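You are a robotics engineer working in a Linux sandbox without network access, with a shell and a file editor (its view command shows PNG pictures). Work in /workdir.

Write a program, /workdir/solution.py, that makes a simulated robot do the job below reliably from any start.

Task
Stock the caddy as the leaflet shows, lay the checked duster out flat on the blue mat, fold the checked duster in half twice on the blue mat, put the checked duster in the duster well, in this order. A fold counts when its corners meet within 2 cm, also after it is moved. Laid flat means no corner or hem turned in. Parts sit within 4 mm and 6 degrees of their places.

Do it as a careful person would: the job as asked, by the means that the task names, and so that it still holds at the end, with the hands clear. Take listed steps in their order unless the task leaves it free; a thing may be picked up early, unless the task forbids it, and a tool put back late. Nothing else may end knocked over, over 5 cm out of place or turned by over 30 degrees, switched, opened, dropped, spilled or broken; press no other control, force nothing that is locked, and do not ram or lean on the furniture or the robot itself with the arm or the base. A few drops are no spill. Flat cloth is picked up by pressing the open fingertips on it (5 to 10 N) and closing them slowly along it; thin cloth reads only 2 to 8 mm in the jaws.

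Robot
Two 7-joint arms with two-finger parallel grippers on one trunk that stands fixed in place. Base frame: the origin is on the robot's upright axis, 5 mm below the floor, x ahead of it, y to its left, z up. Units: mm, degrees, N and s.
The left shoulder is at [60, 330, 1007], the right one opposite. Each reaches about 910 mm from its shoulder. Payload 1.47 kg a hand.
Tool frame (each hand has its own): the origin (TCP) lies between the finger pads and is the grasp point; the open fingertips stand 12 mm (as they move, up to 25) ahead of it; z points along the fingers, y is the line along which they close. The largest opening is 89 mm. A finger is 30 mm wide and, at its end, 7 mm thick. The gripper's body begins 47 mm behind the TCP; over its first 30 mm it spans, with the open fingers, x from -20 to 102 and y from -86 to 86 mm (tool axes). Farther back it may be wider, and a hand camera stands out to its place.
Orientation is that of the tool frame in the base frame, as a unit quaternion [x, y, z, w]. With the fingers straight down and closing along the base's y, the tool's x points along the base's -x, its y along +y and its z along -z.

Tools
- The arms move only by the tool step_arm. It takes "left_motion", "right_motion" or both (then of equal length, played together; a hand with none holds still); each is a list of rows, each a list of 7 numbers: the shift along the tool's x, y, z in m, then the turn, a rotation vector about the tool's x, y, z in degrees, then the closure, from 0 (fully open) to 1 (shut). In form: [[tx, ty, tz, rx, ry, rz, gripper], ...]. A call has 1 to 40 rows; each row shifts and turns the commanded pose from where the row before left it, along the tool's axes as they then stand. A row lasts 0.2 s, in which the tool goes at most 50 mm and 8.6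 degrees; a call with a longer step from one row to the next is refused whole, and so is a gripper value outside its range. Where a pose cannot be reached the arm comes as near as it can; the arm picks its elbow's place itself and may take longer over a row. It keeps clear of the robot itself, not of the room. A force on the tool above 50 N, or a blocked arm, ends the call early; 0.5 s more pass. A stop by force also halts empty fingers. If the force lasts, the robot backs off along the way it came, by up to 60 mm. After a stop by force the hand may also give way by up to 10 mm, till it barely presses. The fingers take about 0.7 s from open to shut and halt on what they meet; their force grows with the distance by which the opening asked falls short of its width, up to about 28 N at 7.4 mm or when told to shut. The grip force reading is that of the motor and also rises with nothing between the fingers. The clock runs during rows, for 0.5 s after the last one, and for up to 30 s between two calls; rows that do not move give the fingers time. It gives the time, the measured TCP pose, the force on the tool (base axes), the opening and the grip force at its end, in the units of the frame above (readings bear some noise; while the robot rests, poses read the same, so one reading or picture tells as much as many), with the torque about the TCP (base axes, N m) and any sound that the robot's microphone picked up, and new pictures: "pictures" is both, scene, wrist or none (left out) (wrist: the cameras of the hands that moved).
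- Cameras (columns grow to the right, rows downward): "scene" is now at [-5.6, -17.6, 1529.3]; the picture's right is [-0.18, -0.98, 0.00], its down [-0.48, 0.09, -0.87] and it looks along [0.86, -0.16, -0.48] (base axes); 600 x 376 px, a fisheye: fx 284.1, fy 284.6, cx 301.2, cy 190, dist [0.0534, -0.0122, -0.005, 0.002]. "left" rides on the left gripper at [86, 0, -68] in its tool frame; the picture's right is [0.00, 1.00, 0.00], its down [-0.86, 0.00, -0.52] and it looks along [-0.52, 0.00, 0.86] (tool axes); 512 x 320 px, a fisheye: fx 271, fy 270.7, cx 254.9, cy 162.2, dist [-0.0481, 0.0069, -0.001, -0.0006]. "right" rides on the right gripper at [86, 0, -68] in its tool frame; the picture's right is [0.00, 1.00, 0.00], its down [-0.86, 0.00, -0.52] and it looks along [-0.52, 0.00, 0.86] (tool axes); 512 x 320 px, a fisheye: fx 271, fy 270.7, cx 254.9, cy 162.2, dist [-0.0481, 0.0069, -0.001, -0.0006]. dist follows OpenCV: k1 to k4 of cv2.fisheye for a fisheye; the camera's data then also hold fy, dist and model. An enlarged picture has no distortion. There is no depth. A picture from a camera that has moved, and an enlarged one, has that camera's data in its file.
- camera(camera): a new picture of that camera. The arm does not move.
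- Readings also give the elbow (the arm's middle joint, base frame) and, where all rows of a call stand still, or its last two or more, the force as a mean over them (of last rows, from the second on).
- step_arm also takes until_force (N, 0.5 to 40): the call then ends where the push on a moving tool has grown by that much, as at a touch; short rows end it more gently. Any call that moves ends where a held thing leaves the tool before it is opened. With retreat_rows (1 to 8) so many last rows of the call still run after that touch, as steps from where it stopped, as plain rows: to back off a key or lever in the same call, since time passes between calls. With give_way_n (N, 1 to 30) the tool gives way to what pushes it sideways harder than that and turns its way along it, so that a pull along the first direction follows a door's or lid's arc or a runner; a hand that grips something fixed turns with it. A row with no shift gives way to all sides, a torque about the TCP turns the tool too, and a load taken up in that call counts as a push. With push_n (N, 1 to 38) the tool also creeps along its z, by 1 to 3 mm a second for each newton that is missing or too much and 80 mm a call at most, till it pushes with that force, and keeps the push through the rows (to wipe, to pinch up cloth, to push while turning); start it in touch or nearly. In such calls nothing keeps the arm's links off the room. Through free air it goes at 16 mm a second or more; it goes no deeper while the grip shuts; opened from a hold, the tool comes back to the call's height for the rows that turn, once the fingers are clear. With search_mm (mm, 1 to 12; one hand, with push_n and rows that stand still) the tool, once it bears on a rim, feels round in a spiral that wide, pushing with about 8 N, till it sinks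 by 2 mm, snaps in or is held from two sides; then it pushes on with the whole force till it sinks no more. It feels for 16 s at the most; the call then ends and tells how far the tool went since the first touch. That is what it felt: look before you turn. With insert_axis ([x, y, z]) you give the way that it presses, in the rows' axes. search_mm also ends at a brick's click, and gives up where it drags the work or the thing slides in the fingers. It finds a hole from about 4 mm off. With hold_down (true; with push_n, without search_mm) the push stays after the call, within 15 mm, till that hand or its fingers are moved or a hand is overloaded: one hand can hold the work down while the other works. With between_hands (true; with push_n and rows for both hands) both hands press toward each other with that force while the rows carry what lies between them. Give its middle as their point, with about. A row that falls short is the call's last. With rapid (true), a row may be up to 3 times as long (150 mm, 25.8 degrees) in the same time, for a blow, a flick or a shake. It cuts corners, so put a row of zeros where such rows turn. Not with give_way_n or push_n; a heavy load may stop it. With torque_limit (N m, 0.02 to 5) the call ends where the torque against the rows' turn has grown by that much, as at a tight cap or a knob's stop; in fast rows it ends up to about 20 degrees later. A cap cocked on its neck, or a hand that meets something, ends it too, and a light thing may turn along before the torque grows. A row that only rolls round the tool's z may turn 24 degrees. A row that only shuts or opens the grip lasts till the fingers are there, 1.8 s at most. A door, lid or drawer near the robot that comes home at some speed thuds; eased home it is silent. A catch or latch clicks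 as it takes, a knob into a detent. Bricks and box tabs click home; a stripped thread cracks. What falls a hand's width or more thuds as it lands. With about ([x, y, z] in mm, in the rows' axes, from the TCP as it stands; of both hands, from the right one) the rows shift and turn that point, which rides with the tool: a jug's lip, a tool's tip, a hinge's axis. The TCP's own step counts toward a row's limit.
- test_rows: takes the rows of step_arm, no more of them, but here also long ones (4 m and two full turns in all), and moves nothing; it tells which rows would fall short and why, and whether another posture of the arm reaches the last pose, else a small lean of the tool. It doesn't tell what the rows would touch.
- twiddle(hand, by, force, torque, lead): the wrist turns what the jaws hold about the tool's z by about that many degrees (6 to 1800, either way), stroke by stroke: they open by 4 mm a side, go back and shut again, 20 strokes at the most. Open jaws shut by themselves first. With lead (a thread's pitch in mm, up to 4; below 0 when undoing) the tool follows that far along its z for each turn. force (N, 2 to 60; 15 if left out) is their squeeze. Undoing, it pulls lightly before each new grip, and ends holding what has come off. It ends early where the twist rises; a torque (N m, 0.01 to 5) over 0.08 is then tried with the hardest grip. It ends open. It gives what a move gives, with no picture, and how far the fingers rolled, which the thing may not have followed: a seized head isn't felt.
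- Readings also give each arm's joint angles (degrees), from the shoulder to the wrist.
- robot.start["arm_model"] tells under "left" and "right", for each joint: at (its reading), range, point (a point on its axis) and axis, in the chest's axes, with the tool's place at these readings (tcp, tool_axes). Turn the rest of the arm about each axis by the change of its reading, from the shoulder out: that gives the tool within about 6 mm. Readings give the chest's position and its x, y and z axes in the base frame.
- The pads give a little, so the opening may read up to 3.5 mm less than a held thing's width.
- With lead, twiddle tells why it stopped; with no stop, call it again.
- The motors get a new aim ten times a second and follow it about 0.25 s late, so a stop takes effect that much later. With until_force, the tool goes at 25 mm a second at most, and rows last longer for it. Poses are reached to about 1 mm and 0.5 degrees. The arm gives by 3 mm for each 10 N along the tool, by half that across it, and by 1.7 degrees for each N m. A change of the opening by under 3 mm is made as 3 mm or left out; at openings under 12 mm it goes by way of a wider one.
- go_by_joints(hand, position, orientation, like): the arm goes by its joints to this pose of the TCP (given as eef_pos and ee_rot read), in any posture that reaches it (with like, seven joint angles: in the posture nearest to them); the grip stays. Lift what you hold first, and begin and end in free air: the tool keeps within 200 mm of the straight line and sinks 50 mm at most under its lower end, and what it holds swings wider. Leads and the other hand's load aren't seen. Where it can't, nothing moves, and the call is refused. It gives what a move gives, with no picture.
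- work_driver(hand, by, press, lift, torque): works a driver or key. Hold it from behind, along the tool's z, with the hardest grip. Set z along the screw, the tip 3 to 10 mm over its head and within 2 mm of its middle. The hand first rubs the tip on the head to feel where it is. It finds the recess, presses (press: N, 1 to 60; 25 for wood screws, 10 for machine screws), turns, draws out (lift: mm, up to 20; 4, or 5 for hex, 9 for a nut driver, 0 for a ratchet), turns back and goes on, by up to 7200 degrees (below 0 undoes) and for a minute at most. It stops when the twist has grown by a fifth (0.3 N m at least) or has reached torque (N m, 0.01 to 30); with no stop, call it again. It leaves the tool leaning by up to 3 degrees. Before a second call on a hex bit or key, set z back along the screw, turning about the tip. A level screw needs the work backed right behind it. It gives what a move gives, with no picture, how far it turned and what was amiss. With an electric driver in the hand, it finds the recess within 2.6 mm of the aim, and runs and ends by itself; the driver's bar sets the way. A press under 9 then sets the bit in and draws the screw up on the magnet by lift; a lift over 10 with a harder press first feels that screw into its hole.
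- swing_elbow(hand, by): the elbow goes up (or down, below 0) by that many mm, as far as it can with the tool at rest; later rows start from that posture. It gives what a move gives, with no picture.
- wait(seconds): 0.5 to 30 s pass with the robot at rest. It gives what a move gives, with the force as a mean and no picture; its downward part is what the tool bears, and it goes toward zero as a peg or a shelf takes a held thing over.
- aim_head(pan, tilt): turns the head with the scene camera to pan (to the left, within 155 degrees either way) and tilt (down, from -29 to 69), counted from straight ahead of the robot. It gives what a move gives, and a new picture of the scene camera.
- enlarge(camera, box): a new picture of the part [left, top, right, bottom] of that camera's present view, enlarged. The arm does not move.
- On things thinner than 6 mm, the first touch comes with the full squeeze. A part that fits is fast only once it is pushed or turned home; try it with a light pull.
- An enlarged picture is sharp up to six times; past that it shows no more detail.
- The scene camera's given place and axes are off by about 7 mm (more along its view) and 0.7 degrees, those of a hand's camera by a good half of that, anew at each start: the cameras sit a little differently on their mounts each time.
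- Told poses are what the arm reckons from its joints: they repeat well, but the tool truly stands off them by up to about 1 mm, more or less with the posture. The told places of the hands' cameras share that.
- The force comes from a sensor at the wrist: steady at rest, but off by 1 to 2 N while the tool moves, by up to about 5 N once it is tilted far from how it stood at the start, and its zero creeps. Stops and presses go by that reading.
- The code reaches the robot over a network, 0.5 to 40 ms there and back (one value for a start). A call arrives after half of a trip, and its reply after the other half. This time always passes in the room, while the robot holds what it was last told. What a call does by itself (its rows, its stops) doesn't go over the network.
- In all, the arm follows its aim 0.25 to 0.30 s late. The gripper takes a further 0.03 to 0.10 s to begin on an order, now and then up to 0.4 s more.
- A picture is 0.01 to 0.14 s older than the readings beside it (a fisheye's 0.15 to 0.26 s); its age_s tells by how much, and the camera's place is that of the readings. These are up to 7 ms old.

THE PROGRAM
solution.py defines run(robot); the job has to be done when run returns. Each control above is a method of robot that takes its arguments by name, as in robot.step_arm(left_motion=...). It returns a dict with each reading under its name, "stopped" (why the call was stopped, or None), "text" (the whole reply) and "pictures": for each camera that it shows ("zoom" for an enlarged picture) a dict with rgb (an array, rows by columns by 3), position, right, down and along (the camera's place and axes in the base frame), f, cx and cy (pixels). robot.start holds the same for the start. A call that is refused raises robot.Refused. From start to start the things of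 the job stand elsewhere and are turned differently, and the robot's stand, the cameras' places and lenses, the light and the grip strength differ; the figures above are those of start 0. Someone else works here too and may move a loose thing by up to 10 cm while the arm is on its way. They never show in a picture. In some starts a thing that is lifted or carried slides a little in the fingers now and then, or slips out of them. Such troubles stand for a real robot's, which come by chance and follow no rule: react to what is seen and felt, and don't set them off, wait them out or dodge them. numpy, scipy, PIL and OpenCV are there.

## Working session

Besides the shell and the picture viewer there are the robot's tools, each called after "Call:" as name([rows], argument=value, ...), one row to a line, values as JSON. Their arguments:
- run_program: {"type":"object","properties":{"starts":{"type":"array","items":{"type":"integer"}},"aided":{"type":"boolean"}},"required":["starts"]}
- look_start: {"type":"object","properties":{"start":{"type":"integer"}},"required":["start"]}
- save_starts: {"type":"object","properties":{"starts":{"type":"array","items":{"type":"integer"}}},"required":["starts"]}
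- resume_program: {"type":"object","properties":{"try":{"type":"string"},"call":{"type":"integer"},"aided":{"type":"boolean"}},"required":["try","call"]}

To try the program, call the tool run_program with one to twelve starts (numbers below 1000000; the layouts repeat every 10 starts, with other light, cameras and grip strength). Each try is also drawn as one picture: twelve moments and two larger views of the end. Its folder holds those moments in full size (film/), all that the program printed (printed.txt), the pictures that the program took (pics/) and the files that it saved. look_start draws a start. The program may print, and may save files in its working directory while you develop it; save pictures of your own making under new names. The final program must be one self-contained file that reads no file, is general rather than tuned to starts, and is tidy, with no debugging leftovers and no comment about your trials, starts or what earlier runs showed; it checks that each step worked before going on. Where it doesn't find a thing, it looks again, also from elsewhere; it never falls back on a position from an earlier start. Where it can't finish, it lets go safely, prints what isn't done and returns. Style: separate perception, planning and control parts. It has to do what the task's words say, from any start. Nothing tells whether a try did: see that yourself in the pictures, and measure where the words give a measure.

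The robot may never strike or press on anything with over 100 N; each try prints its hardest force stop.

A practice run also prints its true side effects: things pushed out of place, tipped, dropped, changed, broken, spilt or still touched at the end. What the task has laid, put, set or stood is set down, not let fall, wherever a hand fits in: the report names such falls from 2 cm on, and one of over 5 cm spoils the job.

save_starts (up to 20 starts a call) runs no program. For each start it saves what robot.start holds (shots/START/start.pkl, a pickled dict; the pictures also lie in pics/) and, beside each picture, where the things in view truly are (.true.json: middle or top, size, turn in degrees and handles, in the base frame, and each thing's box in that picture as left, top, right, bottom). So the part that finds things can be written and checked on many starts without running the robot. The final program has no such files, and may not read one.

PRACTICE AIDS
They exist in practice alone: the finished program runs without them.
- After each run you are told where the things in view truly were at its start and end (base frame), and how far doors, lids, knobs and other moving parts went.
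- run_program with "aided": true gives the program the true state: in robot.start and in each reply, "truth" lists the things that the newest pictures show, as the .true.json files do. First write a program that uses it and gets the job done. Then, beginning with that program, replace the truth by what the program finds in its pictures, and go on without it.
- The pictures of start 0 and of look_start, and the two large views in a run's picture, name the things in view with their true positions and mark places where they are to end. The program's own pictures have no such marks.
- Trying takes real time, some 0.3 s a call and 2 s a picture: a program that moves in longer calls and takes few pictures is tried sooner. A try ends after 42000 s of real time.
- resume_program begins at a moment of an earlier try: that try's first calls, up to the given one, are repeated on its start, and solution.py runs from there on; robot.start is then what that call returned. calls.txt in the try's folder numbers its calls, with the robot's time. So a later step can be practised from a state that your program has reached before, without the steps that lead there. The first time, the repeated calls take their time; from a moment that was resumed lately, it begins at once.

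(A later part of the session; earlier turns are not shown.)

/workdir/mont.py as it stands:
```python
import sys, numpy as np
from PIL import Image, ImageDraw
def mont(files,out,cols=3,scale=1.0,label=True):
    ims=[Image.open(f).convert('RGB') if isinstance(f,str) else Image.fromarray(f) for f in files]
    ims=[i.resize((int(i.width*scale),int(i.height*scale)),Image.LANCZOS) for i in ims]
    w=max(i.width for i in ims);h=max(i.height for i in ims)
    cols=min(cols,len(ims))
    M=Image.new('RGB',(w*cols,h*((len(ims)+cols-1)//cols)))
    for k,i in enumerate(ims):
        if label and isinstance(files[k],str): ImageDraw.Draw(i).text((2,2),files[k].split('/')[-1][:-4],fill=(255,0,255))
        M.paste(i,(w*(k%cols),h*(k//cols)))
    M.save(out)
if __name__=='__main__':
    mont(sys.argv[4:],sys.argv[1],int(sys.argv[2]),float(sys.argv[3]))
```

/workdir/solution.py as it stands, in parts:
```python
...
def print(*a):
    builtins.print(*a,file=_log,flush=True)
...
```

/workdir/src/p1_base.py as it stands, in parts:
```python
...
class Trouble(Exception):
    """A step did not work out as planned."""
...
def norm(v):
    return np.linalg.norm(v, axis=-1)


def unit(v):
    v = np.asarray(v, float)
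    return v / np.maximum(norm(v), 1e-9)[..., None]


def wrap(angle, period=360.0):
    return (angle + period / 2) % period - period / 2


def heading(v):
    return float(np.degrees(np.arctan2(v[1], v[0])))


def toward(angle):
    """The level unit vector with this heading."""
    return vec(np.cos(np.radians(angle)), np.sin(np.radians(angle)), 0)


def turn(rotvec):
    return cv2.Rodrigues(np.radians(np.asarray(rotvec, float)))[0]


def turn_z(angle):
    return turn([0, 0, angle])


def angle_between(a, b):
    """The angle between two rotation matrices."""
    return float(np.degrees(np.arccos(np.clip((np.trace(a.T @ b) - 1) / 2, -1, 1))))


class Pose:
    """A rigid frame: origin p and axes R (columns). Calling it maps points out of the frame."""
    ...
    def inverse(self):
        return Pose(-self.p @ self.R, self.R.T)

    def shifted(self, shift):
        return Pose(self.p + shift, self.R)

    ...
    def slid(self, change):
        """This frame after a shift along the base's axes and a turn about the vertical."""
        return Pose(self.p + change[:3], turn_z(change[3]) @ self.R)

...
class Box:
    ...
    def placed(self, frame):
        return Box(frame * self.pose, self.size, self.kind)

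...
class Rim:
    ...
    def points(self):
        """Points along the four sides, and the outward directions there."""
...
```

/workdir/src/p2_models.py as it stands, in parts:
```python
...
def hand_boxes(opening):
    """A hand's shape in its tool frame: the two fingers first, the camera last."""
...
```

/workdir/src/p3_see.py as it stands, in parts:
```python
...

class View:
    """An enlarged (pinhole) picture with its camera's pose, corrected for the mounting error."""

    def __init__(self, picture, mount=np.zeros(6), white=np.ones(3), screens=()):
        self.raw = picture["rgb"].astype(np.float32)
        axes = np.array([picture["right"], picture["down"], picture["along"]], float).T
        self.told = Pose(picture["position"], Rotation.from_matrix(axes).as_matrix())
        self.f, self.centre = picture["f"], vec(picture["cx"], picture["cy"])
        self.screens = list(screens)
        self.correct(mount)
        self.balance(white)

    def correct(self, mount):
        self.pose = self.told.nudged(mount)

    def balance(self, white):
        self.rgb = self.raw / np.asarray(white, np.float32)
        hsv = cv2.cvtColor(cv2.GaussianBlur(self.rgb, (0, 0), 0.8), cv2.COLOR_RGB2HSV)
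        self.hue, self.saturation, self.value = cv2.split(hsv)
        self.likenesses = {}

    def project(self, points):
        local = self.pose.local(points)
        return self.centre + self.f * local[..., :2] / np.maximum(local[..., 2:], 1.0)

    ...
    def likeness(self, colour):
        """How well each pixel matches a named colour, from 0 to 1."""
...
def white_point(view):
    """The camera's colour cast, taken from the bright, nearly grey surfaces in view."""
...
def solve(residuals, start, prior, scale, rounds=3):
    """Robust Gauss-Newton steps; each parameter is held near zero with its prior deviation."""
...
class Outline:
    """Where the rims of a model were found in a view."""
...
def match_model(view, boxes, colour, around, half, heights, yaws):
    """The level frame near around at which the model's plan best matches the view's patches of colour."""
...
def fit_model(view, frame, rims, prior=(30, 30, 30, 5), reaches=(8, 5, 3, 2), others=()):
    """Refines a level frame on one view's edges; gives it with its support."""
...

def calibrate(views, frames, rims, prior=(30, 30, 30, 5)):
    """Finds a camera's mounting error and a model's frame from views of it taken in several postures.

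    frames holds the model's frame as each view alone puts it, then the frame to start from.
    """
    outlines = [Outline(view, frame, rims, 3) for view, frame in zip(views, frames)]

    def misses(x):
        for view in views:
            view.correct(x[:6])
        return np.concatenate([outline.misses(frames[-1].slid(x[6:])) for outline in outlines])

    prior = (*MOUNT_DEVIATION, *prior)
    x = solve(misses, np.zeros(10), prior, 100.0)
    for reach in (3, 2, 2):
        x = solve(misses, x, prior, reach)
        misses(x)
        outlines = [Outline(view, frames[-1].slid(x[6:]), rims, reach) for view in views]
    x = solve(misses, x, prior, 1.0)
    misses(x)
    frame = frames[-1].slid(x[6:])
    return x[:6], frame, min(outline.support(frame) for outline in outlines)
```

```bash
cd /workdir && cat > src/p6_plan.py <<'EOF'


# ======================================================================================
# Planning: what the arms can reach
# ======================================================================================

SHOULDERS = {"left": vec(60, 330, 1007), "right": vec(60, -330, 1007)}
FINGERS_DOWN = np.diag([1.0, -1.0, -1.0])


def leaning(lean):
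    """The turn that leans downward fingers toward the level vector lean, by its length."""
    return turn([lean[1], -lean[0], 0])


def tool_pose(p, yaw=0.0, lean=(0, 0)):
    """A tool pose whose camera side points along yaw."""
    return Pose(p, leaning(lean) @ turn_z(yaw) @ FINGERS_DOWN)


def azimuth(hand, point):
    return heading(point - SHOULDERS[hand])


def tool_coordinates(hand, pose, roll=0.0):
    """Position, yaw and lean of a tool pose, with the yaw that needs the wrist's roll nearest to roll."""
    along = pose.R[:, 2]
    lean = np.degrees(np.arccos(np.clip(-along[2], -1, 1))) * unit(along[:2])
    middle = azimuth(hand, pose.p) + roll
    return np.r_[pose.p, middle + wrap(heading(leaning(-lean) @ pose.R[:, 0]) - middle), lean]


def wrist_roll(hand, pose):
    return tool_coordinates(hand, pose)[3] - azimuth(hand, pose.p)


def wrist_place(hand, pose):
    along = pose.R[:, 2]
    flange = pose.p - 247 * along
    inward = SHOULDERS[hand] - flange
    return flange + 76 * unit(inward - (inward @ along) * along)


def spare_reach(hand, pose):
    """How much farther the arm could stretch at this tool pose; negative if it is out of reach."""
    return 640 - float(norm(wrist_place(hand, pose) - SHOULDERS[hand]))


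def reachable(hand, pose):
    return spare_reach(hand, pose) >= 0 and abs(wrist_roll(hand, pose)) <= 145


def within_reach(hand, pose):
    """The pose, leaned away from the shoulder by as little as brings it within reach."""
    for lean in range(0, 80, 2):
        leaned = Pose(pose.p, leaning(lean * toward(azimuth(hand, pose.p))) @ pose.R)
        if spare_reach(hand, leaned) >= 0:
            break
    return leaned


PARKED = {"left": tool_pose([330, 620, 1100]), "right": tool_pose([330, -560, 1100])}
EOF
cat > src/p8_control.py <<'EOF'


# ======================================================================================
# Control: arms and cameras
# ======================================================================================

ROW_TIME, ROWS_PER_CALL, ROW_TURN = 0.2, 40, 8.0


def closure_for(opening):
    return float(np.clip(1 - opening / MAX_OPENING, 0, 1))


class Arms:
    """Moves the hands through tool poses given in the base frame."""

    def __init__(self, robot):
        self.robot, self.state = robot, dict(robot.start)
        self.closure = {hand: 1.0 if self.state[f"{hand}_grip_force"] > 5 else closure_for(self.opening(hand))
                        for hand in HANDS}

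    def pose(self, hand):
        return Pose(self.state[f"{hand}_eef_pos"], Rotation.from_quat(self.state[f"{hand}_ee_rot"]).as_matrix())

    def opening(self, hand):
        return float(self.state[f"{hand}_opening"])

    def force(self, hand):
        return vec(*self.state[f"{hand}_ft_force"])

    def shape(self, hand):
        return [box.placed(self.pose(hand)) for box in hand_boxes(self.opening(hand))]

    def coordinates(self, hand):
        roll = self.state[f"{hand}_joint angles"][6] * (1 if hand == "left" else -1)
        return tool_coordinates(hand, self.pose(hand), roll)

    def play(self, rows, **options):
        """Runs rows for one hand or both; gives the reason if they were stopped."""
        for first in range(0, max(map(len, rows.values())), ROWS_PER_CALL):
            motions = {f"{hand}_motion": np.array(r[first:first + ROWS_PER_CALL], float).tolist()
                       for hand, r in rows.items()}
            self.state.update(self.robot.step_arm(**motions, **options))
            if self.state["stopped"]:
                log("   stopped:", self.state["stopped"][:150], [self.force(h) for h in rows])  # DEV
                return self.state["stopped"]
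        return None

    def rows_along(self, paths, speed):
        """Rows that lead the hands through their waypoints in step with each other."""
        knots = {hand: np.array([self.coordinates(hand), *(tool_coordinates(hand, pose) for pose in path)])
                 for hand, path in paths.items()}
        legs = np.array([np.diff(k, axis=0) for k in knots.values()])
        lengths = np.maximum(norm(legs[..., :3]) / (speed * ROW_TIME),
                             (np.abs(legs[..., 3]) + norm(legs[..., 4:])) / ROW_TURN).max(0)
        times = np.r_[0, np.cumsum(lengths + 1e-6)]
        ticks = np.linspace(0, times[-1], int(np.ceil(times[-1])) + 1)
        rows = {}
        for hand, knot in knots.items():
            poses = [tool_pose(c[:3], c[3], c[4:]) for c in np.array([np.interp(ticks, times, k) for k in knot.T]).T]
            steps = [a.inverse() * b for a, b in zip(poses, poses[1:])]
            rows[hand] = [[*s.p / 1000, *Rotation.from_matrix(s.R).as_rotvec(degrees=True), self.closure[hand]]
                          for s in steps]
        return rows

    def still(self, hand, count):
        return [[0] * 6 + [self.closure[hand]]] * count

    def move(self, paths, speed=230, settle=0):
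        """Moves through free air; each hand is given a pose or a list of them."""
        paths = {hand: path if isinstance(path, list) else [path] for hand, path in paths.items()}
        rows = self.rows_along(paths, speed)
        stopped = self.play({hand: r + self.still(hand, settle) for hand, r in rows.items()})
        if stopped:
            raise Trouble(f"a move was {stopped}")
        for hand, path in paths.items():
            miss, twist = norm(self.pose(hand).p - path[-1].p), angle_between(self.pose(hand).R, path[-1].R)
            if miss > 3 or twist > 1.5: log("   off", hand, tool_coordinates(hand, path[-1]), miss, twist, spare_reach(hand, path[-1]), self.state[f"{hand}_joint angles"], self.state["text"][:300].split("time")[0])  # DEV
            if miss > 15 or twist > 8:
                raise Trouble(f"the {hand} hand fell short of its aim")

    def touch(self, hand, pose, force, speed=25):
        """Moves slowly toward pose until the hand meets this force; tells whether it did."""
        return bool(self.play(self.rows_along({hand: [pose]}, speed), until_force=force))

    def grip(self, openings, rows=1):
        """Sets the openings of the hands, spread over so many rows."""
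        ramps = {hand: np.linspace(self.closure[hand], closure_for(width), rows + 1)[1:]
                 for hand, width in openings.items()}
        self.closure.update({hand: ramp[-1] for hand, ramp in ramps.items()})
        return self.play({hand: [[0] * 6 + [c] for c in ramp] for hand, ramp in ramps.items()})

    def press_and_shut(self, hand, force, rows=5):
        """Presses the fingertips straight down and closes them slowly along what they stand on."""
        pressing = self.still(hand, 4)
        closing = [[0] * 6 + [c] for c in np.linspace(self.closure[hand], 1, rows + 1)[1:]]
        self.closure[hand] = 1.0
        return self.play({hand: pressing + closing}, push_n=force, insert_axis=(-self.pose(hand).R[2]).tolist())


class Cameras:
    """Takes enlarged pictures and keeps what is known of each camera's mounting error and colour cast."""

    def __init__(self, robot, arms):
        self.robot, self.arms = robot, arms
        self.mounts = {name: np.zeros(6) for name in ("scene", *HANDS)}
        self.whites, self.lenses, self.places = {}, {}, {}
        for hand in HANDS:
            picture = robot.start["pictures"].get(hand) or robot.camera(camera=hand)["pictures"][hand]
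            self.lenses[hand], self.places[hand] = picture, arms.pose(hand).inverse() * told_pose(picture)

    def aim_head(self, pan, tilt):
        self.lenses["scene"] = self.robot.aim_head(pan=pan, tilt=tilt)["pictures"]["scene"]
        self.places["scene"] = told_pose(self.lenses["scene"])

    def look(self, name, target, radius):
        """An enlarged view of what lies within radius of target."""
        lens = self.lenses[name]
        local = (self.arms.pose(name) * self.places[name] if name in HANDS else self.places[name]).local(target)
        size = vec(*lens["rgb"].shape[1::-1])
        half = np.clip(lens["f"] * np.arctan2(radius, norm(local)), size[0] / 12, size[1] / 2)
        middle = np.clip(fisheye_pixel(lens, local), half, size - half)
        box = [int(round(v)) for v in (*(middle - half), *(middle + half))]
        picture = self.robot.enlarge(camera=name, box=box)["pictures"]["zoom"]
        view = View(picture, self.mounts[name], screens=[box for hand in HANDS for box in self.arms.shape(hand)])
        view.balance(self.whites.setdefault(name, white_point(view)))
        keep_view(name, picture, view, self)  # DEV
        return view
EOF
python3 - <<'EOF'
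import re
p='/workdir/src/p3_see.py'; s=open(p).read()
s=s.replace('''class View:
    """An enlarged''','''def told_pose(picture):
    axes = np.array([picture["right"], picture["down"], picture["along"]], float).T
    return Pose(picture["position"], Rotation.from_matrix(axes).as_matrix())


def fisheye_pixel(lens, local):
    """Where a point in the camera's frame shows in its whole (fisheye) picture."""
    off_axis = np.arctan2(norm(local[:2]), local[2])
    radius = lens["f"] * off_axis * np.polyval([*lens.get("dist", [])[::-1], 1], off_axis ** 2)
    return vec(lens["cx"], lens["cy"]) + radius * unit(local[:2])


class View:
    """An enlarged''')
s=s.replace('''        axes = np.array([picture["right"], picture["down"], picture["along"]], float).T
        self.told = Pose(picture["position"], Rotation.from_matrix(axes).as_matrix())
''','''        self.told = told_pose(picture)
''')
open(p,'w').write(s)
EOF
cat > src/p90_site.py <<'EOF'


# ======================================================================================
# The job: finding the workplace
# ======================================================================================

WORK_AHEAD = vec(700, 150, 755)


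class Site:
    """The robot with its workplace: where the caddy and the mat are, and how the cameras sit."""

    def __init__(self, robot):
        self.arms = Arms(robot)
        self.cameras = Cameras(robot, self.arms)
        self.caddy = self.mat = None

    def survey(self):
        self.arms.move(PARKED)
        for pan, tilt in ((8, 48), (25, 44), (-12, 44)):
            self.cameras.aim_head(pan, tilt)
            view = self.cameras.look("scene", turn_z(pan - 8) @ WORK_AHEAD, 650)
            around, yaws = Pose(WORK_AHEAD), range(-20, 21, 2)
            self.caddy = match_model(view, CADDY, "green", around, (400, 800), (0,), yaws)
            self.mat = match_model(view, MAT, "mat", around.shifted(TABLE_LEVEL * UP), (400, 900), (0,), yaws)
            if self.calibrate_hands() and self.calibrate_head():
                return
        raise Trouble("the caddy and the mat were not found")

    def calibrate_hands(self):
        """The left camera looks at the caddy and the right one at the mat, each from four sides."""
        frames = {"left": self.caddy * Pose([0, 130, 0]), "right": self.mat * Pose([0, 0, 65])}
        views = {hand: [] for hand in HANDS}
        for at, yaw, lean in (((-70, -30, 200), -80, (10, -12)), ((-180, 0, 210), 0, (58, 0)),
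                              ((-70, 30, 200), 80, (10, 12)), ((-60, 0, 200), 0, (25, 0))):
            self.arms.move({hand: within_reach(hand, frames[hand] * tool_pose(at, yaw, lean)) for hand in HANDS},
                           settle=3)
            for hand in HANDS:
                views[hand].append(self.cameras.look(hand, frames[hand].p, 300))
        supports = []
        for hand, boxes, colour, rims in (("left", CADDY, "green", CADDY_RIMS), ("right", MAT, "mat", MAT_RIMS)):
            around = self.caddy if hand == "left" else self.mat
            found = [fit_model(view, match_model(view, boxes, colour, around, (280, 350), range(-24, 25, 8),
                                                 (-3, 0, 3)), rims)[0] for view in views[hand]]
            if hand == "left":
                self.cameras.mounts[hand], self.caddy, support = calibrate(views[hand], found, found[-1], rims, 30)
            else:
                level = Pose([*found[-1].p[:2], self.caddy.p[2] + TABLE_LEVEL], found[-1].R)
                self.cameras.mounts[hand], self.mat, support = calibrate(views[hand], found, level, rims, 0.05)
            supports.append(support)
        log("hands", supports, self.cameras.mounts, off_truth(self.caddy, "duster well"), off_truth(self.mat, "blue mat"))  # DEV
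        self.arms.move(PARKED)
        return min(supports) > 0.55

    def calibrate_head(self):
        """Finds the head camera's mounting error from the caddy and the mat, whose places are known by now."""
        sights = []
        for frame, boxes, colour, rims, radius in ((self.caddy, CADDY, "green", CADDY_RIMS, 270),
                                                   (self.mat, MAT, "mat", MAT_RIMS, 320)):
            view = self.cameras.look("scene", frame(boxes[0].pose.p), radius)
            guess = match_model(view, boxes, colour, frame, (280, 350), (0,), (-1, 0, 1))
            fits = [fit_model(view, guess.slid(vec(*shift, 0, 0)), rims, reaches=(5, 3, 2))
                    for shift in itertools.product((0, -6, 6), repeat=2)]
            sights.append((view, max(fits, key=lambda f: f[1])[0], frame, rims))
        self.cameras.mounts["scene"], support = fit_mount(sights)
        log("head", support, self.cameras.mounts["scene"])  # DEV
        return support > 0.55
EOF
python3 - <<'EOF'
p='/workdir/src/p3_see.py'; s=open(p).read()
i=s.index('def calibrate(')
s=s[:i]+'''def fit_sights(sights, frame_prior):
    """Fits a camera's mounting error, and a common shift of the frames, to views of known models.

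    Each sight holds a view, the model's frame as that view alone puts it, its presumed frame and its rims.
    """
    outlines = [Outline(view, seen, rims, 3) for view, seen, _, rims in sights]

    def misses(x):
        for view, *_ in sights:
            view.correct(x[:6])
        return np.concatenate([outline.misses(sight[2].slid(x[6:])) for outline, sight in zip(outlines, sights)])

    prior = (*MOUNT_DEVIATION, *frame_prior)
    x = solve(misses, np.zeros(10), prior, 100.0)
    for reach in (3, 2, 2, 1.5):
        x = solve(misses, x, prior, reach)
        misses(x)
        outlines = [Outline(view, frame.slid(x[6:]), rims, max(reach, 2)) for view, _, frame, rims in sights]
    return x, min(outline.support(sight[2].slid(x[6:])) for outline, sight in zip(outlines, sights))


def calibrate(views, seen_frames, frame, rims, height_prior):
    """A hand camera's mounting error, a model's frame and the support for both, from views in several postures."""
    x, support = fit_sights([(v, seen, frame, rims) for v, seen in zip(views, seen_frames)], (30, 30, height_prior, 5))
    return x[:6], frame.slid(x[6:]), support


def fit_mount(sights):
    x, support = fit_sights(sights, (0.01,) * 4)
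    return x[:6], support
'''
open(p,'w').write(s)
EOF
cat > src/dev.py <<'EOF'


# ---------------- DEV ONLY ----------------
import pickle, builtins, time, traceback, os
np.set_printoptions(precision=1, suppress=True, linewidth=200)
DEV = dict(truth={}, time=0.0, calls=0, n=0, log=None, all=[])
def _f(a):
    if isinstance(a, (float, np.floating)): return f"{a:.2f}"
    if isinstance(a, Pose): return f"<{a.p} yaw {a.yaw:.1f} z {a.R[:,2].round(2).tolist()}>"
    if isinstance(a, (list, tuple)): return "[" + " ".join(_f(x) for x in a) + "]"
    if isinstance(a, dict): return "{" + " ".join(f"{k}:{_f(x)}" for k, x in a.items()) + "}"
    return str(a)
def log(*a):
    if DEV["log"] is None: return builtins.print(*map(_f, a)) if DEV.get("echo") else None
    builtins.print(f"c{DEV['calls']} t{DEV['time']:.0f}", *map(_f, a), file=DEV["log"], flush=True)
class Spy:
    def __init__(self, robot):
        self.robot, self.start, self.Refused = robot, robot.start, robot.Refused
        DEV["log"] = open("log.txt", "w"); self.note(robot.start)
    def note(self, r):
        DEV["time"] = r.get("time", DEV["time"])
        if r.get("pictures") and r.get("truth"):
            DEV["all"] = r["truth"]
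            for t in r["truth"]: DEV["truth"][t["name"]] = t
    def __getattr__(self, name):
        def call(**kw):
            r = getattr(self.robot, name)(**kw); DEV["calls"] += 1; self.note(r); return r
        return call
def keep_view(name, picture, view, cams):
    DEV["n"] += 1; view.number = DEV["n"]
    site = DEV.get("site")
    fr = {k: (f.p, f.R) for k, f in (("caddy", site.caddy), ("mat", site.mat)) if f is not None} if site else {}
    pic = dict(picture); pic["rgb"] = cv2.imencode(".png", picture["rgb"])[1]
    pickle.dump(dict(name=name, picture=pic, mount=cams.mounts[name], white=cams.whites[name], truth=DEV["all"], call=DEV["calls"], tag=DEV.get("tag"),
                     hands={h: (cams.arms.pose(h).p, cams.arms.pose(h).R, cams.arms.opening(h)) for h in HANDS}, **fr), open(f"v{DEV['n']:03d}.pkl", "wb"))
def true_frame(name):
    t = DEV["truth"].get(name)
    return t and Pose(t["top"], turn_z(t["yaw"] + 90))
def off_truth(frame, name):
    t = true_frame(name)
    return None if t is None else np.r_[frame.p - t.p, wrap(frame.yaw - t.yaw)]
def true_corners():
    t = DEV["truth"].get("checked duster")
    return None if t is None else np.array(t["own_corners"])
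def guarded(main):
    def run(robot):
        try: main(Spy(robot))
        except Exception as e:
            log(traceback.format_exc()); builtins.print("EXC", repr(e)[:200])
    return run
EOF
cat > build.sh <<'EOF'
#!/bin/bash
# build.sh exp/NAME.py -> dev build with that run(); build.sh final -> stripped build
cd /workdir
if [ "$1" = final ]; then cat src/p[0-9]*.py | grep -v '# DEV' > solution.py
else cat src/p[0-9]*.py src/dev.py "$@" > solution.py; fi
python3 -m py_compile solution.py && wc -l solution.py
EOF
chmod +x build.sh; mkdir -p exp; cat > exp/e1.py <<'EOF'
@guarded
def run(robot):
    site = DEV["site"] = Site(robot)
    site.survey()
    for y in (330, -30, -390):
        site.cameras.look("scene", site.caddy([-70, y, 20]), 280)
EOF
cat > lib.py <<'EOF'
import glob,pickle,time,sys
for _f in sorted(glob.glob('/workdir/src/p[0-9]*.py'))+['/workdir/src/dev.py']: exec(compile(open(_f).read(),_f,'exec'))
from mont import mont
DEV['echo']=True
np.set_printoptions(precision=2,suppress=True,linewidth=170)
def load(s): return pickle.load(open(f'/workdir/runs/008_start{s}/views.pkl','rb'))
def tr(S,n): return [t for t in S['truth'] if t['name']==n]
def lv(f,n=None):
    """load a kept view: returns View with .d (dict), .caddy, .mat"""
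    if n is not None: f=f'/workdir/runs/{f}/v{n:03d}.pkl'
    d=pickle.load(open(f,'rb')); p=d['picture']; p['rgb']=cv2.imdecode(p['rgb'],1)
    v=View(p,d['mount'],d['white'],[b.placed(Pose(a,R)) for a,R,o in d['hands'].values() for b in hand_boxes(o)])
    v.d=d; v.caddy=Pose(*d['caddy']) if 'caddy' in d else None; v.mat=Pose(*d['mat']) if 'mat' in d else None; v.img=p['rgb']; v.file=f
    return v
EOF
./build.sh exp/e1.py
```

```text
1022 solution.py
```

Call:
run_program(starts=[10,11,12,13,14,15,16,17,18,19], aided=true)

```text
start 10: the program ran to its end; ended at 76 s after 46 calls; force stops 0; side effects: none; picture: runs/010_start10/film.png
truly, at the start (base frame, mm): chalk carton middle [568.0, 447.0, 799.0], turned -89.0 degrees; chalk carton middle [570.0, 359.0, 799.0], turned -89.0 degrees; chalk carton middle [572.0, 271.0, 799.0], turned -89.0 degrees; chalk carton middle [574.0, 183.0, 799.0], turned -89.0 degrees; board rubber middle [586.0, -2.0, 774.0], turned 9.0 degrees; chalk holder middle [730.0, 17.0, 808.0], turned -89.0 degrees; checked duster middle [722.0, -270.0, 763.0], its own corners [[716.0, -217.0, 746.0], [643.0, -245.0, 762.0], [757.0, -409.0, 746.0], [777.0, -230.0, 748.0]], 25% lying open; blue mat top [723.0, -257.0, 745.0], turned -89.0 degrees; duster well top [747.0, 172.0, 761.0], turned -89.0 degrees; caddy kit board middle [697.0, 242.0, 763.0], turned -89.0 degrees; blackboard caddy middle [745.0, 243.0, 774.0], turned -89.0 degrees
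truly, at the end (base frame, mm): chalk carton middle [568.0, 447.0, 799.0], turned -89.0 degrees; chalk carton middle [570.0, 359.0, 799.0], turned -89.0 degrees; chalk carton middle [572.0, 271.0, 799.0], turned -89.0 degrees; chalk carton middle [574.0, 183.0, 799.0], turned -89.0 degrees; board rubber middle [586.0, -2.0, 774.0], turned 9.0 degrees; chalk holder middle [730.0, 17.0, 808.0], turned -89.0 degrees; checked duster middle [722.0, -270.0, 763.0], its own corners [[716.0, -217.0, 746.0], [643.0, -245.0, 762.0], [757.0, -409.0, 746.0], [777.0, -230.0, 748.0]], 25% lying open; blue mat top [723.0, -257.0, 745.0], turned -89.0 degrees; duster well top [747.0, 172.0, 761.0], turned -89.0 degrees
EXC Trouble('the caddy and the mat were not found')

start 11: the program ran to its end; ended at 32 s after 21 calls; force stops 0; side effects: none; picture: runs/010_start11/film.png
truly, at the start (base frame, mm): chalk carton middle [597.0, 462.0, 785.0], turned -95.0 degrees; chalk carton middle [589.0, 375.0, 785.0], turned -95.0 degrees; chalk carton middle [581.0, 287.0, 785.0], turned -95.0 degrees; chalk carton middle [573.0, 200.0, 785.0], turned -95.0 degrees; board rubber middle [565.0, 11.0, 761.0], turned 162.0 degrees; chalk holder middle [710.0, 16.0, 795.0], turned -95.0 degrees; checked duster middle [660.0, -279.0, 747.0], its own corners [[650.0, -219.0, 733.0], [578.0, -249.0, 738.0], [689.0, -395.0, 733.0], [711.0, -234.0, 734.0]], 30% lying open; blue mat top [672.0, -255.0, 732.0], turned -95.0 degrees; duster well top [744.0, 169.0, 748.0], turned -95.0 degrees; caddy kit board middle [703.0, 244.0, 749.0], turned -95.0 degrees; blackboard caddy middle [750.0, 240.0, 760.0], turned -95.0 degrees
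truly, at the end (base frame, mm): chalk carton middle [597.0, 462.0, 785.0], turned -95.0 degrees; chalk carton middle [589.0, 375.0, 785.0], turned -95.0 degrees; chalk carton middle [581.0, 287.0, 785.0], turned -95.0 degrees; chalk carton middle [573.0, 200.0, 785.0], turned -95.0 degrees; board rubber middle [565.0, 11.0, 761.0], turned 162.0 degrees; chalk holder middle [710.0, 16.0, 795.0], turned -95.0 degrees; checked duster middle [660.0, -279.0, 747.0], its own corners [[650.0, -219.0, 733.0], [578.0, -249.0, 738.0], [689.0, -395.0, 733.0], [711.0, -234.0, 734.0]], 30% lying open; blue mat top [672.0, -255.0, 732.0], turned -95.0 degrees; duster well top [744.0, 169.0, 748.0], turned -95.0 degrees

start 12: the program ran to its end; ended at 30 s after 21 calls; force stops 0; side effects: none; picture: runs/010_start12/film.png
truly, at the start (base frame, mm): chalk carton middle [508.0, 498.0, 799.0], turned -104.0 degrees; chalk carton middle [542.0, 382.0, 799.0], turned -88.0 degrees; chalk carton middle [544.0, 294.0, 799.0], turned -88.0 degrees; chalk carton middle [547.0, 206.0, 799.0], turned -88.0 degrees; board rubber middle [548.0, -2.0, 773.0], turned -35.0 degrees; chalk holder middle [704.0, 40.0, 809.0], turned -88.0 degrees; checked duster middle [769.0, -246.0, 761.0], its own corners [[739.0, -202.0, 747.0], [676.0, -229.0, 758.0], [813.0, -377.0, 747.0], [809.0, -207.0, 748.0]], 30% lying open; blue mat top [699.0, -234.0, 746.0], turned -88.0 degrees; duster well top [720.0, 196.0, 762.0], turned -88.0 degrees; caddy kit board middle [670.0, 265.0, 763.0], turned -88.0 degrees; blackboard caddy middle [718.0, 267.0, 774.0], turned -88.0 degrees
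truly, at the end (base frame, mm): chalk carton middle [508.0, 498.0, 799.0], turned -104.0 degrees; chalk carton middle [542.0, 382.0, 799.0], turned -88.0 degrees; chalk carton middle [544.0, 294.0, 799.0], turned -88.0 degrees; chalk carton middle [547.0, 206.0, 799.0], turned -88.0 degrees; board rubber middle [548.0, -2.0, 773.0], turned -35.0 degrees; chalk holder middle [704.0, 40.0, 809.0], turned -88.0 degrees; checked duster middle [769.0, -246.0, 761.0], its own corners [[739.0, -202.0, 747.0], [676.0, -229.0, 758.0], [813.0, -377.0, 747.0], [809.0, -207.0, 748.0]], 30% lying open; blue mat top [699.0, -234.0, 746.0], turned -88.0 degrees; duster well top [720.0, 196.0, 762.0], turned -88.0 degrees

start 13: the program ran to its end; ended at 29 s after 21 calls; force stops 0; side effects: none; picture: runs/010_start13/film.png
truly, at the start (base frame, mm): chalk carton middle [529.0, 475.0, 798.0], turned -88.0 degrees; chalk carton middle [532.0, 387.0, 798.0], turned -88.0 degrees; chalk carton middle [534.0, 299.0, 798.0], turned -88.0 degrees; chalk carton middle [537.0, 211.0, 798.0], turned -88.0 degrees; board rubber middle [542.0, 24.0, 774.0], turned 115.0 degrees; chalk holder middle [695.0, 46.0, 808.0], turned -88.0 degrees; checked duster middle [754.0, -223.0, 763.0], its own corners [[735.0, -167.0, 745.0], [668.0, -229.0, 761.0], [812.0, -297.0, 745.0], [815.0, -184.0, 745.0]], 24% lying open; blue mat top [691.0, -228.0, 745.0], turned -88.0 degrees; duster well top [711.0, 202.0, 761.0], turned -88.0 degrees; caddy kit board middle [660.0, 271.0, 762.0], turned -88.0 degrees; blackboard caddy middle [708.0, 273.0, 773.0], turned -88.0 degrees
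truly, at the end (base frame, mm): chalk carton middle [529.0, 475.0, 798.0], turned -88.0 degrees; chalk carton middle [532.0, 387.0, 798.0], turned -88.0 degrees; chalk carton middle [534.0, 299.0, 798.0], turned -88.0 degrees; chalk carton middle [537.0, 211.0, 798.0], turned -88.0 degrees; board rubber middle [542.0, 24.0, 774.0], turned 115.0 degrees; chalk holder middle [695.0, 46.0, 808.0], turned -88.0 degrees; checked duster middle [754.0, -223.0, 763.0], its own corners [[735.0, -167.0, 745.0], [668.0, -229.0, 761.0], [812.0, -297.0, 745.0], [815.0, -184.0, 745.0]], 24% lying open; blue mat top [691.0, -228.0, 745.0], turned -88.0 degrees; duster well top [711.0, 202.0, 761.0], turned -88.0 degrees

start 14: the program ran to its end; ended at 78 s after 48 calls; force stops 0; side effects: none; picture: runs/010_start14/film.png
truly, at the start (base frame, mm): chalk carton middle [520.0, 564.0, 801.0], turned 79.0 degrees; chalk carton middle [562.0, 450.0, 801.0], turned -90.0 degrees; chalk carton middle [553.0, 174.0, 801.0], turned 165.0 degrees; chalk carton middle [562.0, 274.0, 801.0], turned -90.0 degrees; board rubber middle [627.0, 75.0, 776.0], turned 177.0 degrees; chalk holder middle [716.0, 105.0, 810.0], turned -90.0 degrees; checked duster middle [763.0, -196.0, 764.0], its own corners [[747.0, -145.0, 748.0], [671.0, -176.0, 763.0], [807.0, -312.0, 748.0], [799.0, -149.0, 753.0]], 29% lying open; blue mat top [704.0, -169.0, 747.0], turned -90.0 degrees; duster well top [736.0, 260.0, 763.0], turned -90.0 degrees; caddy kit board middle [687.0, 331.0, 765.0], turned -90.0 degrees
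truly, at the end (base frame, mm): chalk carton middle [520.0, 564.0, 801.0], turned 79.0 degrees; chalk carton middle [562.0, 450.0, 801.0], turned -90.0 degrees; chalk carton middle [553.0, 174.0, 801.0], turned 165.0 degrees; chalk carton middle [562.0, 274.0, 801.0], turned -90.0 degrees; board rubber middle [627.0, 75.0, 776.0], turned 177.0 degrees; chalk holder middle [716.0, 105.0, 810.0], turned -90.0 degrees; checked duster middle [763.0, -196.0, 764.0], its own corners [[747.0, -145.0, 748.0], [671.0, -176.0, 763.0], [807.0, -312.0, 748.0], [799.0, -149.0, 753.0]], 29% lying open; blue mat top [704.0, -169.0, 747.0], turned -90.0 degrees; duster well top [736.0, 260.0, 763.0], turned -90.0 degrees
EXC Trouble('the caddy and the mat were not found')

start 15: the program ran to its end; ended at 29 s after 21 calls; force stops 0; side effects: none; picture: runs/010_start15/film.png
truly, at the start (base frame, mm): chalk carton middle [503.0, 570.0, 793.0], turned -85.0 degrees; chalk carton middle [510.0, 482.0, 793.0], turned -85.0 degrees; chalk carton middle [518.0, 395.0, 793.0], turned -85.0 degrees; chalk carton middle [525.0, 307.0, 793.0], turned -85.0 degrees; board rubber middle [534.0, 188.0, 768.0], turned 5.0 degrees; chalk holder middle [691.0, 150.0, 802.0], turned -85.0 degrees; checked duster middle [763.0, -131.0, 754.0], its own corners [[708.0, -100.0, 740.0], [682.0, -174.0, 755.0], [863.0, -171.0, 740.0], [773.0, -61.0, 740.0]], 29% lying open; blue mat top [700.0, -124.0, 739.0], turned -85.0 degrees; duster well top [698.0, 306.0, 755.0], turned -85.0 degrees
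truly, at the end (base frame, mm): chalk carton middle [503.0, 570.0, 793.0], turned -85.0 degrees; chalk carton middle [510.0, 482.0, 793.0], turned -85.0 degrees; chalk carton middle [518.0, 395.0, 793.0], turned -85.0 degrees; chalk carton middle [525.0, 307.0, 793.0], turned -85.0 degrees; board rubber middle [534.0, 188.0, 768.0], turned 5.0 degrees; chalk holder middle [691.0, 150.0, 802.0], turned -85.0 degrees; checked duster middle [763.0, -131.0, 754.0], its own corners [[708.0, -100.0, 740.0], [682.0, -174.0, 755.0], [863.0, -171.0, 740.0], [773.0, -61.0, 740.0]], 29% lying open; blue mat top [700.0, -124.0, 739.0], turned -85.0 degrees; duster well top [698.0, 306.0, 755.0], turned -85.0 degrees

start 16: the program ran to its end; ended at 29 s after 21 calls; force stops 0; side effects: none; picture: runs/010_start16/film.png
truly, at the start (base frame, mm): chalk carton middle [547.0, 401.0, 787.0], turned -88.0 degrees; chalk carton middle [550.0, 313.0, 787.0], turned -88.0 degrees; chalk carton middle [553.0, 225.0, 787.0], turned -88.0 degrees; chalk carton middle [556.0, 137.0, 787.0], turned -88.0 degrees; board rubber middle [547.0, 33.0, 762.0], turned -35.0 degrees; chalk holder middle [715.0, -28.0, 796.0], turned -88.0 degrees; checked duster middle [699.0, -289.0, 749.0], its own corners [[682.0, -230.0, 734.0], [615.0, -273.0, 743.0], [727.0, -416.0, 734.0], [758.0, -246.0, 736.0]], 30% lying open; blue mat top [711.0, -302.0, 733.0], turned -88.0 degrees; duster well top [730.0, 128.0, 749.0], turned -88.0 degrees; caddy kit board middle [679.0, 197.0, 751.0], turned -88.0 degrees; blackboard caddy middle [727.0, 199.0, 762.0], turned -88.0 degrees
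truly, at the end (base frame, mm): chalk carton middle [547.0, 401.0, 787.0], turned -88.0 degrees; chalk carton middle [550.0, 313.0, 787.0], turned -88.0 degrees; chalk carton middle [553.0, 225.0, 787.0], turned -88.0 degrees; chalk carton middle [556.0, 137.0, 787.0], turned -88.0 degrees; board rubber middle [547.0, 33.0, 762.0], turned -35.0 degrees; chalk holder middle [715.0, -28.0, 796.0], turned -88.0 degrees; checked duster middle [699.0, -289.0, 749.0], its own corners [[682.0, -230.0, 734.0], [615.0, -273.0, 743.0], [727.0, -416.0, 734.0], [758.0, -246.0, 736.0]], 30% lying open; blue mat top [711.0, -302.0, 733.0], turned -88.0 degrees; duster well top [730.0, 128.0, 749.0], turned -88.0 degrees

start 17: the program ran to its end; ended at 29 s after 21 calls; force stops 0; side effects: none; picture: runs/010_start17/film.png
truly, at the start (base frame, mm): chalk carton middle [525.0, 593.0, 785.0], turned -86.0 degrees; chalk carton middle [531.0, 505.0, 785.0], turned -86.0 degrees; chalk carton middle [538.0, 418.0, 785.0], turned -86.0 degrees; chalk carton middle [557.0, 206.0, 785.0], turned 16.0 degrees; board rubber middle [623.0, 126.0, 758.0], turned 132.0 degrees; chalk holder middle [710.0, 172.0, 795.0], turned -86.0 degrees; checked duster middle [705.0, -111.0, 749.0], its own corners [[679.0, -59.0, 733.0], [618.0, -80.0, 740.0], [744.0, -180.0, 733.0], [738.0, -51.0, 739.0]], 26% lying open; blue mat top [719.0, -102.0, 732.0], turned -86.0 degrees; duster well top [719.0, 328.0, 748.0], turned -86.0 degrees; caddy kit board middle [665.0, 395.0, 749.0], turned -86.0 degrees; blackboard caddy middle [713.0, 399.0, 760.0], turned -86.0 degrees
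truly, at the end (base frame, mm): chalk carton middle [525.0, 593.0, 785.0], turned -86.0 degrees; chalk carton middle [531.0, 505.0, 785.0], turned -86.0 degrees; chalk carton middle [538.0, 418.0, 785.0], turned -86.0 degrees; chalk carton middle [557.0, 206.0, 785.0], turned 16.0 degrees; board rubber middle [623.0, 126.0, 758.0], turned 132.0 degrees; chalk holder middle [710.0, 172.0, 795.0], turned -86.0 degrees; checked duster middle [705.0, -111.0, 749.0], its own corners [[679.0, -59.0, 733.0], [618.0, -80.0, 740.0], [744.0, -180.0, 733.0], [738.0, -51.0, 739.0]], 26% lying open; blue mat top [719.0, -102.0, 732.0], turned -86.0 degrees; duster well top [719.0, 328.0, 748.0], turned -86.0 degrees

start 18: the program ran to its end; ended at 30 s after 21 calls; force stops 0; side effects: none; picture: runs/010_start18/film.png
truly, at the start (base frame, mm): chalk carton middle [549.0, 411.0, 797.0], turned -90.0 degrees; chalk carton middle [549.0, 323.0, 797.0], turned -90.0 degrees; chalk carton middle [548.0, 235.0, 797.0], turned -90.0 degrees; chalk carton middle [617.0, -106.0, 756.0], turned -18.0 degrees; board rubber middle [535.0, 66.0, 773.0], turned -162.0 degrees; chalk holder middle [699.0, -24.0, 807.0], turned -90.0 degrees; checked duster middle [716.0, -341.0, 760.0], its own corners [[682.0, -305.0, 744.0], [632.0, -352.0, 758.0], [804.0, -436.0, 744.0], [738.0, -284.0, 747.0]], 26% lying open; blue mat top [684.0, -298.0, 744.0], turned -90.0 degrees; duster well top [720.0, 131.0, 760.0], turned -90.0 degrees; caddy kit board middle [673.0, 202.0, 761.0], turned -90.0 degrees
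truly, at the end (base frame, mm): chalk carton middle [549.0, 411.0, 797.0], turned -90.0 degrees; chalk carton middle [549.0, 323.0, 797.0], turned -90.0 degrees; chalk carton middle [548.0, 235.0, 797.0], turned -90.0 degrees; chalk carton middle [617.0, -106.0, 756.0], turned -18.0 degrees; board rubber middle [535.0, 66.0, 773.0], turned -162.0 degrees; chalk holder middle [699.0, -24.0, 807.0], turned -90.0 degrees; checked duster middle [716.0, -341.0, 760.0], its own corners [[682.0, -305.0, 744.0], [632.0, -352.0, 758.0], [804.0, -436.0, 744.0], [738.0, -284.0, 747.0]], 26% lying open; blue mat top [684.0, -298.0, 744.0], turned -90.0 degrees; duster well top [720.0, 131.0, 760.0], turned -90.0 degrees

start 19: the program ran to its end; ended at 31 s after 21 calls; force stops 0; side effects: none; picture: runs/010_start19/film.png
truly, at the start (base frame, mm): chalk carton middle [485.0, 726.0, 747.0], turned 35.0 degrees; chalk carton middle [528.0, 544.0, 789.0], turned -86.0 degrees; chalk carton middle [535.0, 456.0, 789.0], turned -86.0 degrees; chalk carton middle [541.0, 368.0, 789.0], turned -86.0 degrees; board rubber middle [581.0, 165.0, 762.0], turned 116.0 degrees; chalk holder middle [707.0, 210.0, 798.0], turned -86.0 degrees; checked duster middle [790.0, -103.0, 752.0], its own corners [[773.0, -45.0, 736.0], [697.0, -81.0, 742.0], [850.0, -187.0, 736.0], [838.0, -42.0, 736.0]], 30% lying open; blue mat top [714.0, -64.0, 735.0], turned -86.0 degrees; duster well top [715.0, 366.0, 751.0], turned -86.0 degrees
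truly, at the end (base frame, mm): chalk carton middle [485.0, 726.0, 747.0], turned 35.0 degrees; chalk carton middle [528.0, 544.0, 789.0], turned -86.0 degrees; chalk carton middle [535.0, 456.0, 789.0], turned -86.0 degrees; chalk carton middle [541.0, 368.0, 789.0], turned -86.0 degrees; board rubber middle [581.0, 165.0, 762.0], turned 116.0 degrees; chalk holder middle [707.0, 210.0, 798.0], turned -86.0 degrees; checked duster middle [790.0, -103.0, 752.0], its own corners [[773.0, -45.0, 736.0], [697.0, -81.0, 742.0], [850.0, -187.0, 736.0], [838.0, -42.0, 736.0]], 30% lying open; blue mat top [714.0, -64.0, 735.0], turned -86.0 degrees; duster well top [715.0, 366.0, 751.0], turned -86.0 degrees
```

```bash
cd /workdir; for s in 10 11 12 13 14 15 16 17 18 19; do echo == $s; head -4 runs/010_start$s/log.txt | sed 's/scene:\[[^]]*\]//' | cut -c1-250; done; head -5 runs/010_start11/calls.txt | cut -c1-150
```

```text
== 10
c15 t25 hands [0.96 0.36] { left:[  2.7  -0.5 -11.4   0.2  -0.1  -0.3] right:[ -5.2  -7.  -24.2  -0.7   0.6  -0.4]} [-0.2 -0.5 -0.1  0.2] [-11.6 -20.   -0.1   0.8]
c16 t29    off left [ 330.  620. 1100.    0.    0.    0.] 3.37 0.43 172.94 [80.40 22.30 -138.00 110.20 14.70 86.50 -60.90] 
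c30 t48 hands [0.96 0.20] { left:[  2.5  -0.6 -10.4   0.2  -0.1  -0.2] right:[ -4.7  -9.6 -20.1  -0.6   0.8  -0.3]} [ 0.4 -0.4 -0.6  0.2] [-10.6 -20.3  -0.6   0.8]
c34 t58    off left [687.9 268.6 955.  -78.   10.4 -11.6] 4.01 0.46 102.88 [130.20 -50.80 -104.00 89.20 -44.90 65.20 -49.10] 
== 11
c15 t26 hands [0.99 0.84] { left:[ 1.9 -2.4 -5.7  0.2 -0.1 -0.5] right:[ 1.3  3.3  7.8  0.4  0.2 -0.2]} [ 0.3 -0.7 -1.4 -0. ] [ 0.6 -1.3 -1.4  0. ]
c18 t31 head 0.87 [ 4.4 -1.   1.5  0.4 -0.6 -0.2]
== 12
c4 t10    off right [ 647.4 -263.1 1004.   -78.    10.4  -11.6] 3.94 0.59 110.17 [13.50 16.30 -2.50 93.60 -14.60 63.00 94.60] 
c15 t25 hands [0.99 0.76] { left:[-1.2 -2.  10.8 -0.1  0.1 -0.6] right:[2.7 0.6 2.8 0.  0.2 0. ]} [ 0.3  0.2 -1.2  0. ] [ 0.5 -0.1 -1.2 -0.5]
c18 t29 head 0.89 [-5.8  8.4 -5.1  0.1  0.5 -0. ]
== 13
c15 t24 hands [0.97 0.97] { left:[-2.1  0.2  0.  -0.2 -0.2 -0.2] right:[-0.3  0.7 -9.7 -0.1 -0.1  0.2]} [-0.7 -0.5 -0.8 -0.3] [-0.5  0.4 -0.8 -0.2]
c18 t28 head 0.96 [11.7  1.9  1.3  0.3  0.  -0.3]
== 14
c15 t25 hands [0.54 0.55] { left:[ 2.7  1.4 -8.9 -0.  -0.9 -0.9] right:[-2.9 -2.2 -1.7  0.4  0.4 -0.5]} [-0.9 -0.7  5.2  1.3] [0.5 1.8 5.2 0.5]
c19 t35    off right [ 651. -189. 1004.  -80.   10.  -12.] 3.05 0.24 85.95 [23.70 21.80 -6.60 85.40 -13.20 67.70 102.20] 
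c30 t49 hands [0.98 0.96] { left:[-0.5  0.7 -1.8 -0.1 -0.6 -0.1] right:[-2.7 -3.3  5.4  0.5  0.3 -0.3]} [ 0.2  1.  -2.1  0.5] [ 1.5  1.8 -2.1  0.3]
c33 t53 head 0.49 [  2.7  -0.9 -20.1  -0.6  -0.1  -0.1]
== 15
c4 t10    off right [ 633.6 -161.4 1004.   -76.    10.8  -11.3] 3.22 0.49 95.92 [3.30 20.10 22.50 88.70 -23.70 68.80 107.70] 
c15 t24 hands [0.99 0.90] { left:[-2.8  0.2  0.7  0.3 -0.1 -0.7] right:[ 2.8  2.5 -6.5 -0.2  0.   0.1]} [ 0.6 -0.5 -0.8 -0.4] [-1.8 -1.  -0.8 -0.2]
c18 t28 head 0.89 [ 2.1  2.7  2.8  0.2 -0.1 -0. ]
== 16
c15 t24 hands [0.99 1.00] { left:[-2.4  5.4  1.8  0.2  0.4 -0.7] right:[ 0.6  2.3  0.3 -0.1  0.2 -0.2]} [-0.1 -0.2 -0.5  0.1] [ 0.8 -0.3 -0.5 -0.1]
c18 t28 head 0.99 [ 4.4 11.6 -6.6 -0.8 -0.3  0.1]
== 17
c15 t24 hands [0.99 0.93] { left:[ 0.7  5.5  9.3  0.   0.2 -0.3] right:[-2.8 -1.2 -4.5  0.  -0.1 -0. ]} [-0.8  0.  -0.3  0.3] [-0.4 -0.4 -0.3  0.4]
c18 t28 head 0.93 [ 2.8 10.1 -0.6  0.1 -0.4 -0.3]
== 18
c15 t24 hands [0.97 0.96] { left:[ 0.9  3.2 -1.7  0.2  0.3 -0.2] right:[-4.1 -4.4 -6.4  0.5  0.1  0. ]} [ 0.7  0.1 -1.9 -0.5] [ 0.9  0.4 -1.9 -0.4]
c18 t29 head 0.98 [ -0.5  -4.4 -11.7   0.5   0.7  -0.1]
== 19
c4 t10    off left [648.7 475.4 955.  -74.   11.2 -10.9] 3.21 0.36 111.18 [13.60 26.20 -39.30 92.90 34.00 63.80 -110.60] 
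c15 t25 hands [0.99 0.92] { left:[-3.2 -1.6  5.4 -0.1  0.1 -0.2] right:[ 2.4  3.9  7.1 -0.5 -0.2  0.1]} [ 0.1  1.2 -0.4  0.6] [ 0.9 -0.6 -0.3  0.3]
c18 t29 head 0.72 [ 5.3  2.2  1.3 -0.2  0.4  0.5]
1 5.2 s step_arm
2 6.3 s aim_head
3 6.4 s enlarge
4 10.5 s step_arm
5 10.5 s enlarge
```

```bash
cd /workdir && cat >> lib.py <<'EOF'
def draw_rims(v,frame,rims,img=None,col=(255,0,255)):
    img=v.img.copy() if img is None else img
    for r in rims:
        for u in v.project(frame(r.points()[0])): cv2.circle(img,(int(u[0]*8),int(u[1]*8)),8,col,-1,cv2.LINE_AA,3)
    return img
def grey(a): return np.dstack([np.clip(a*255,0,255).astype(np.uint8)]*3)
def tf(v,name):
    t=[t for t in v.d['truth'] if t['name']==name]
    return Pose(t[0]['top'],turn_z(t[0]['yaw']+90)) if t else None
EOF
python3 -c "
from lib import *
ims=[]
for r,n in (('010_start10',3),('010_start10',5),('010_start10',9),('010_start14',19),('010_start14',20)):
    v=lv(r,n); ims.append((draw_rims(v,tf(v,'blue mat'),MAT_RIMS) if tf(v,'blue mat') else v.img,grey(v.likeness('mat' if n!=19 else 'green')))); print(v.d['white'])
mont([i[0] for i in ims]+[i[1] for i in ims],'tmp/a.png',5,.6)
"
```

```text
[1.   1.02 0.98]
[1.   1.02 0.98]
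[1.   1.02 0.98]
[0.99 1.04 0.97]
[0.99 1.04 0.97]
```

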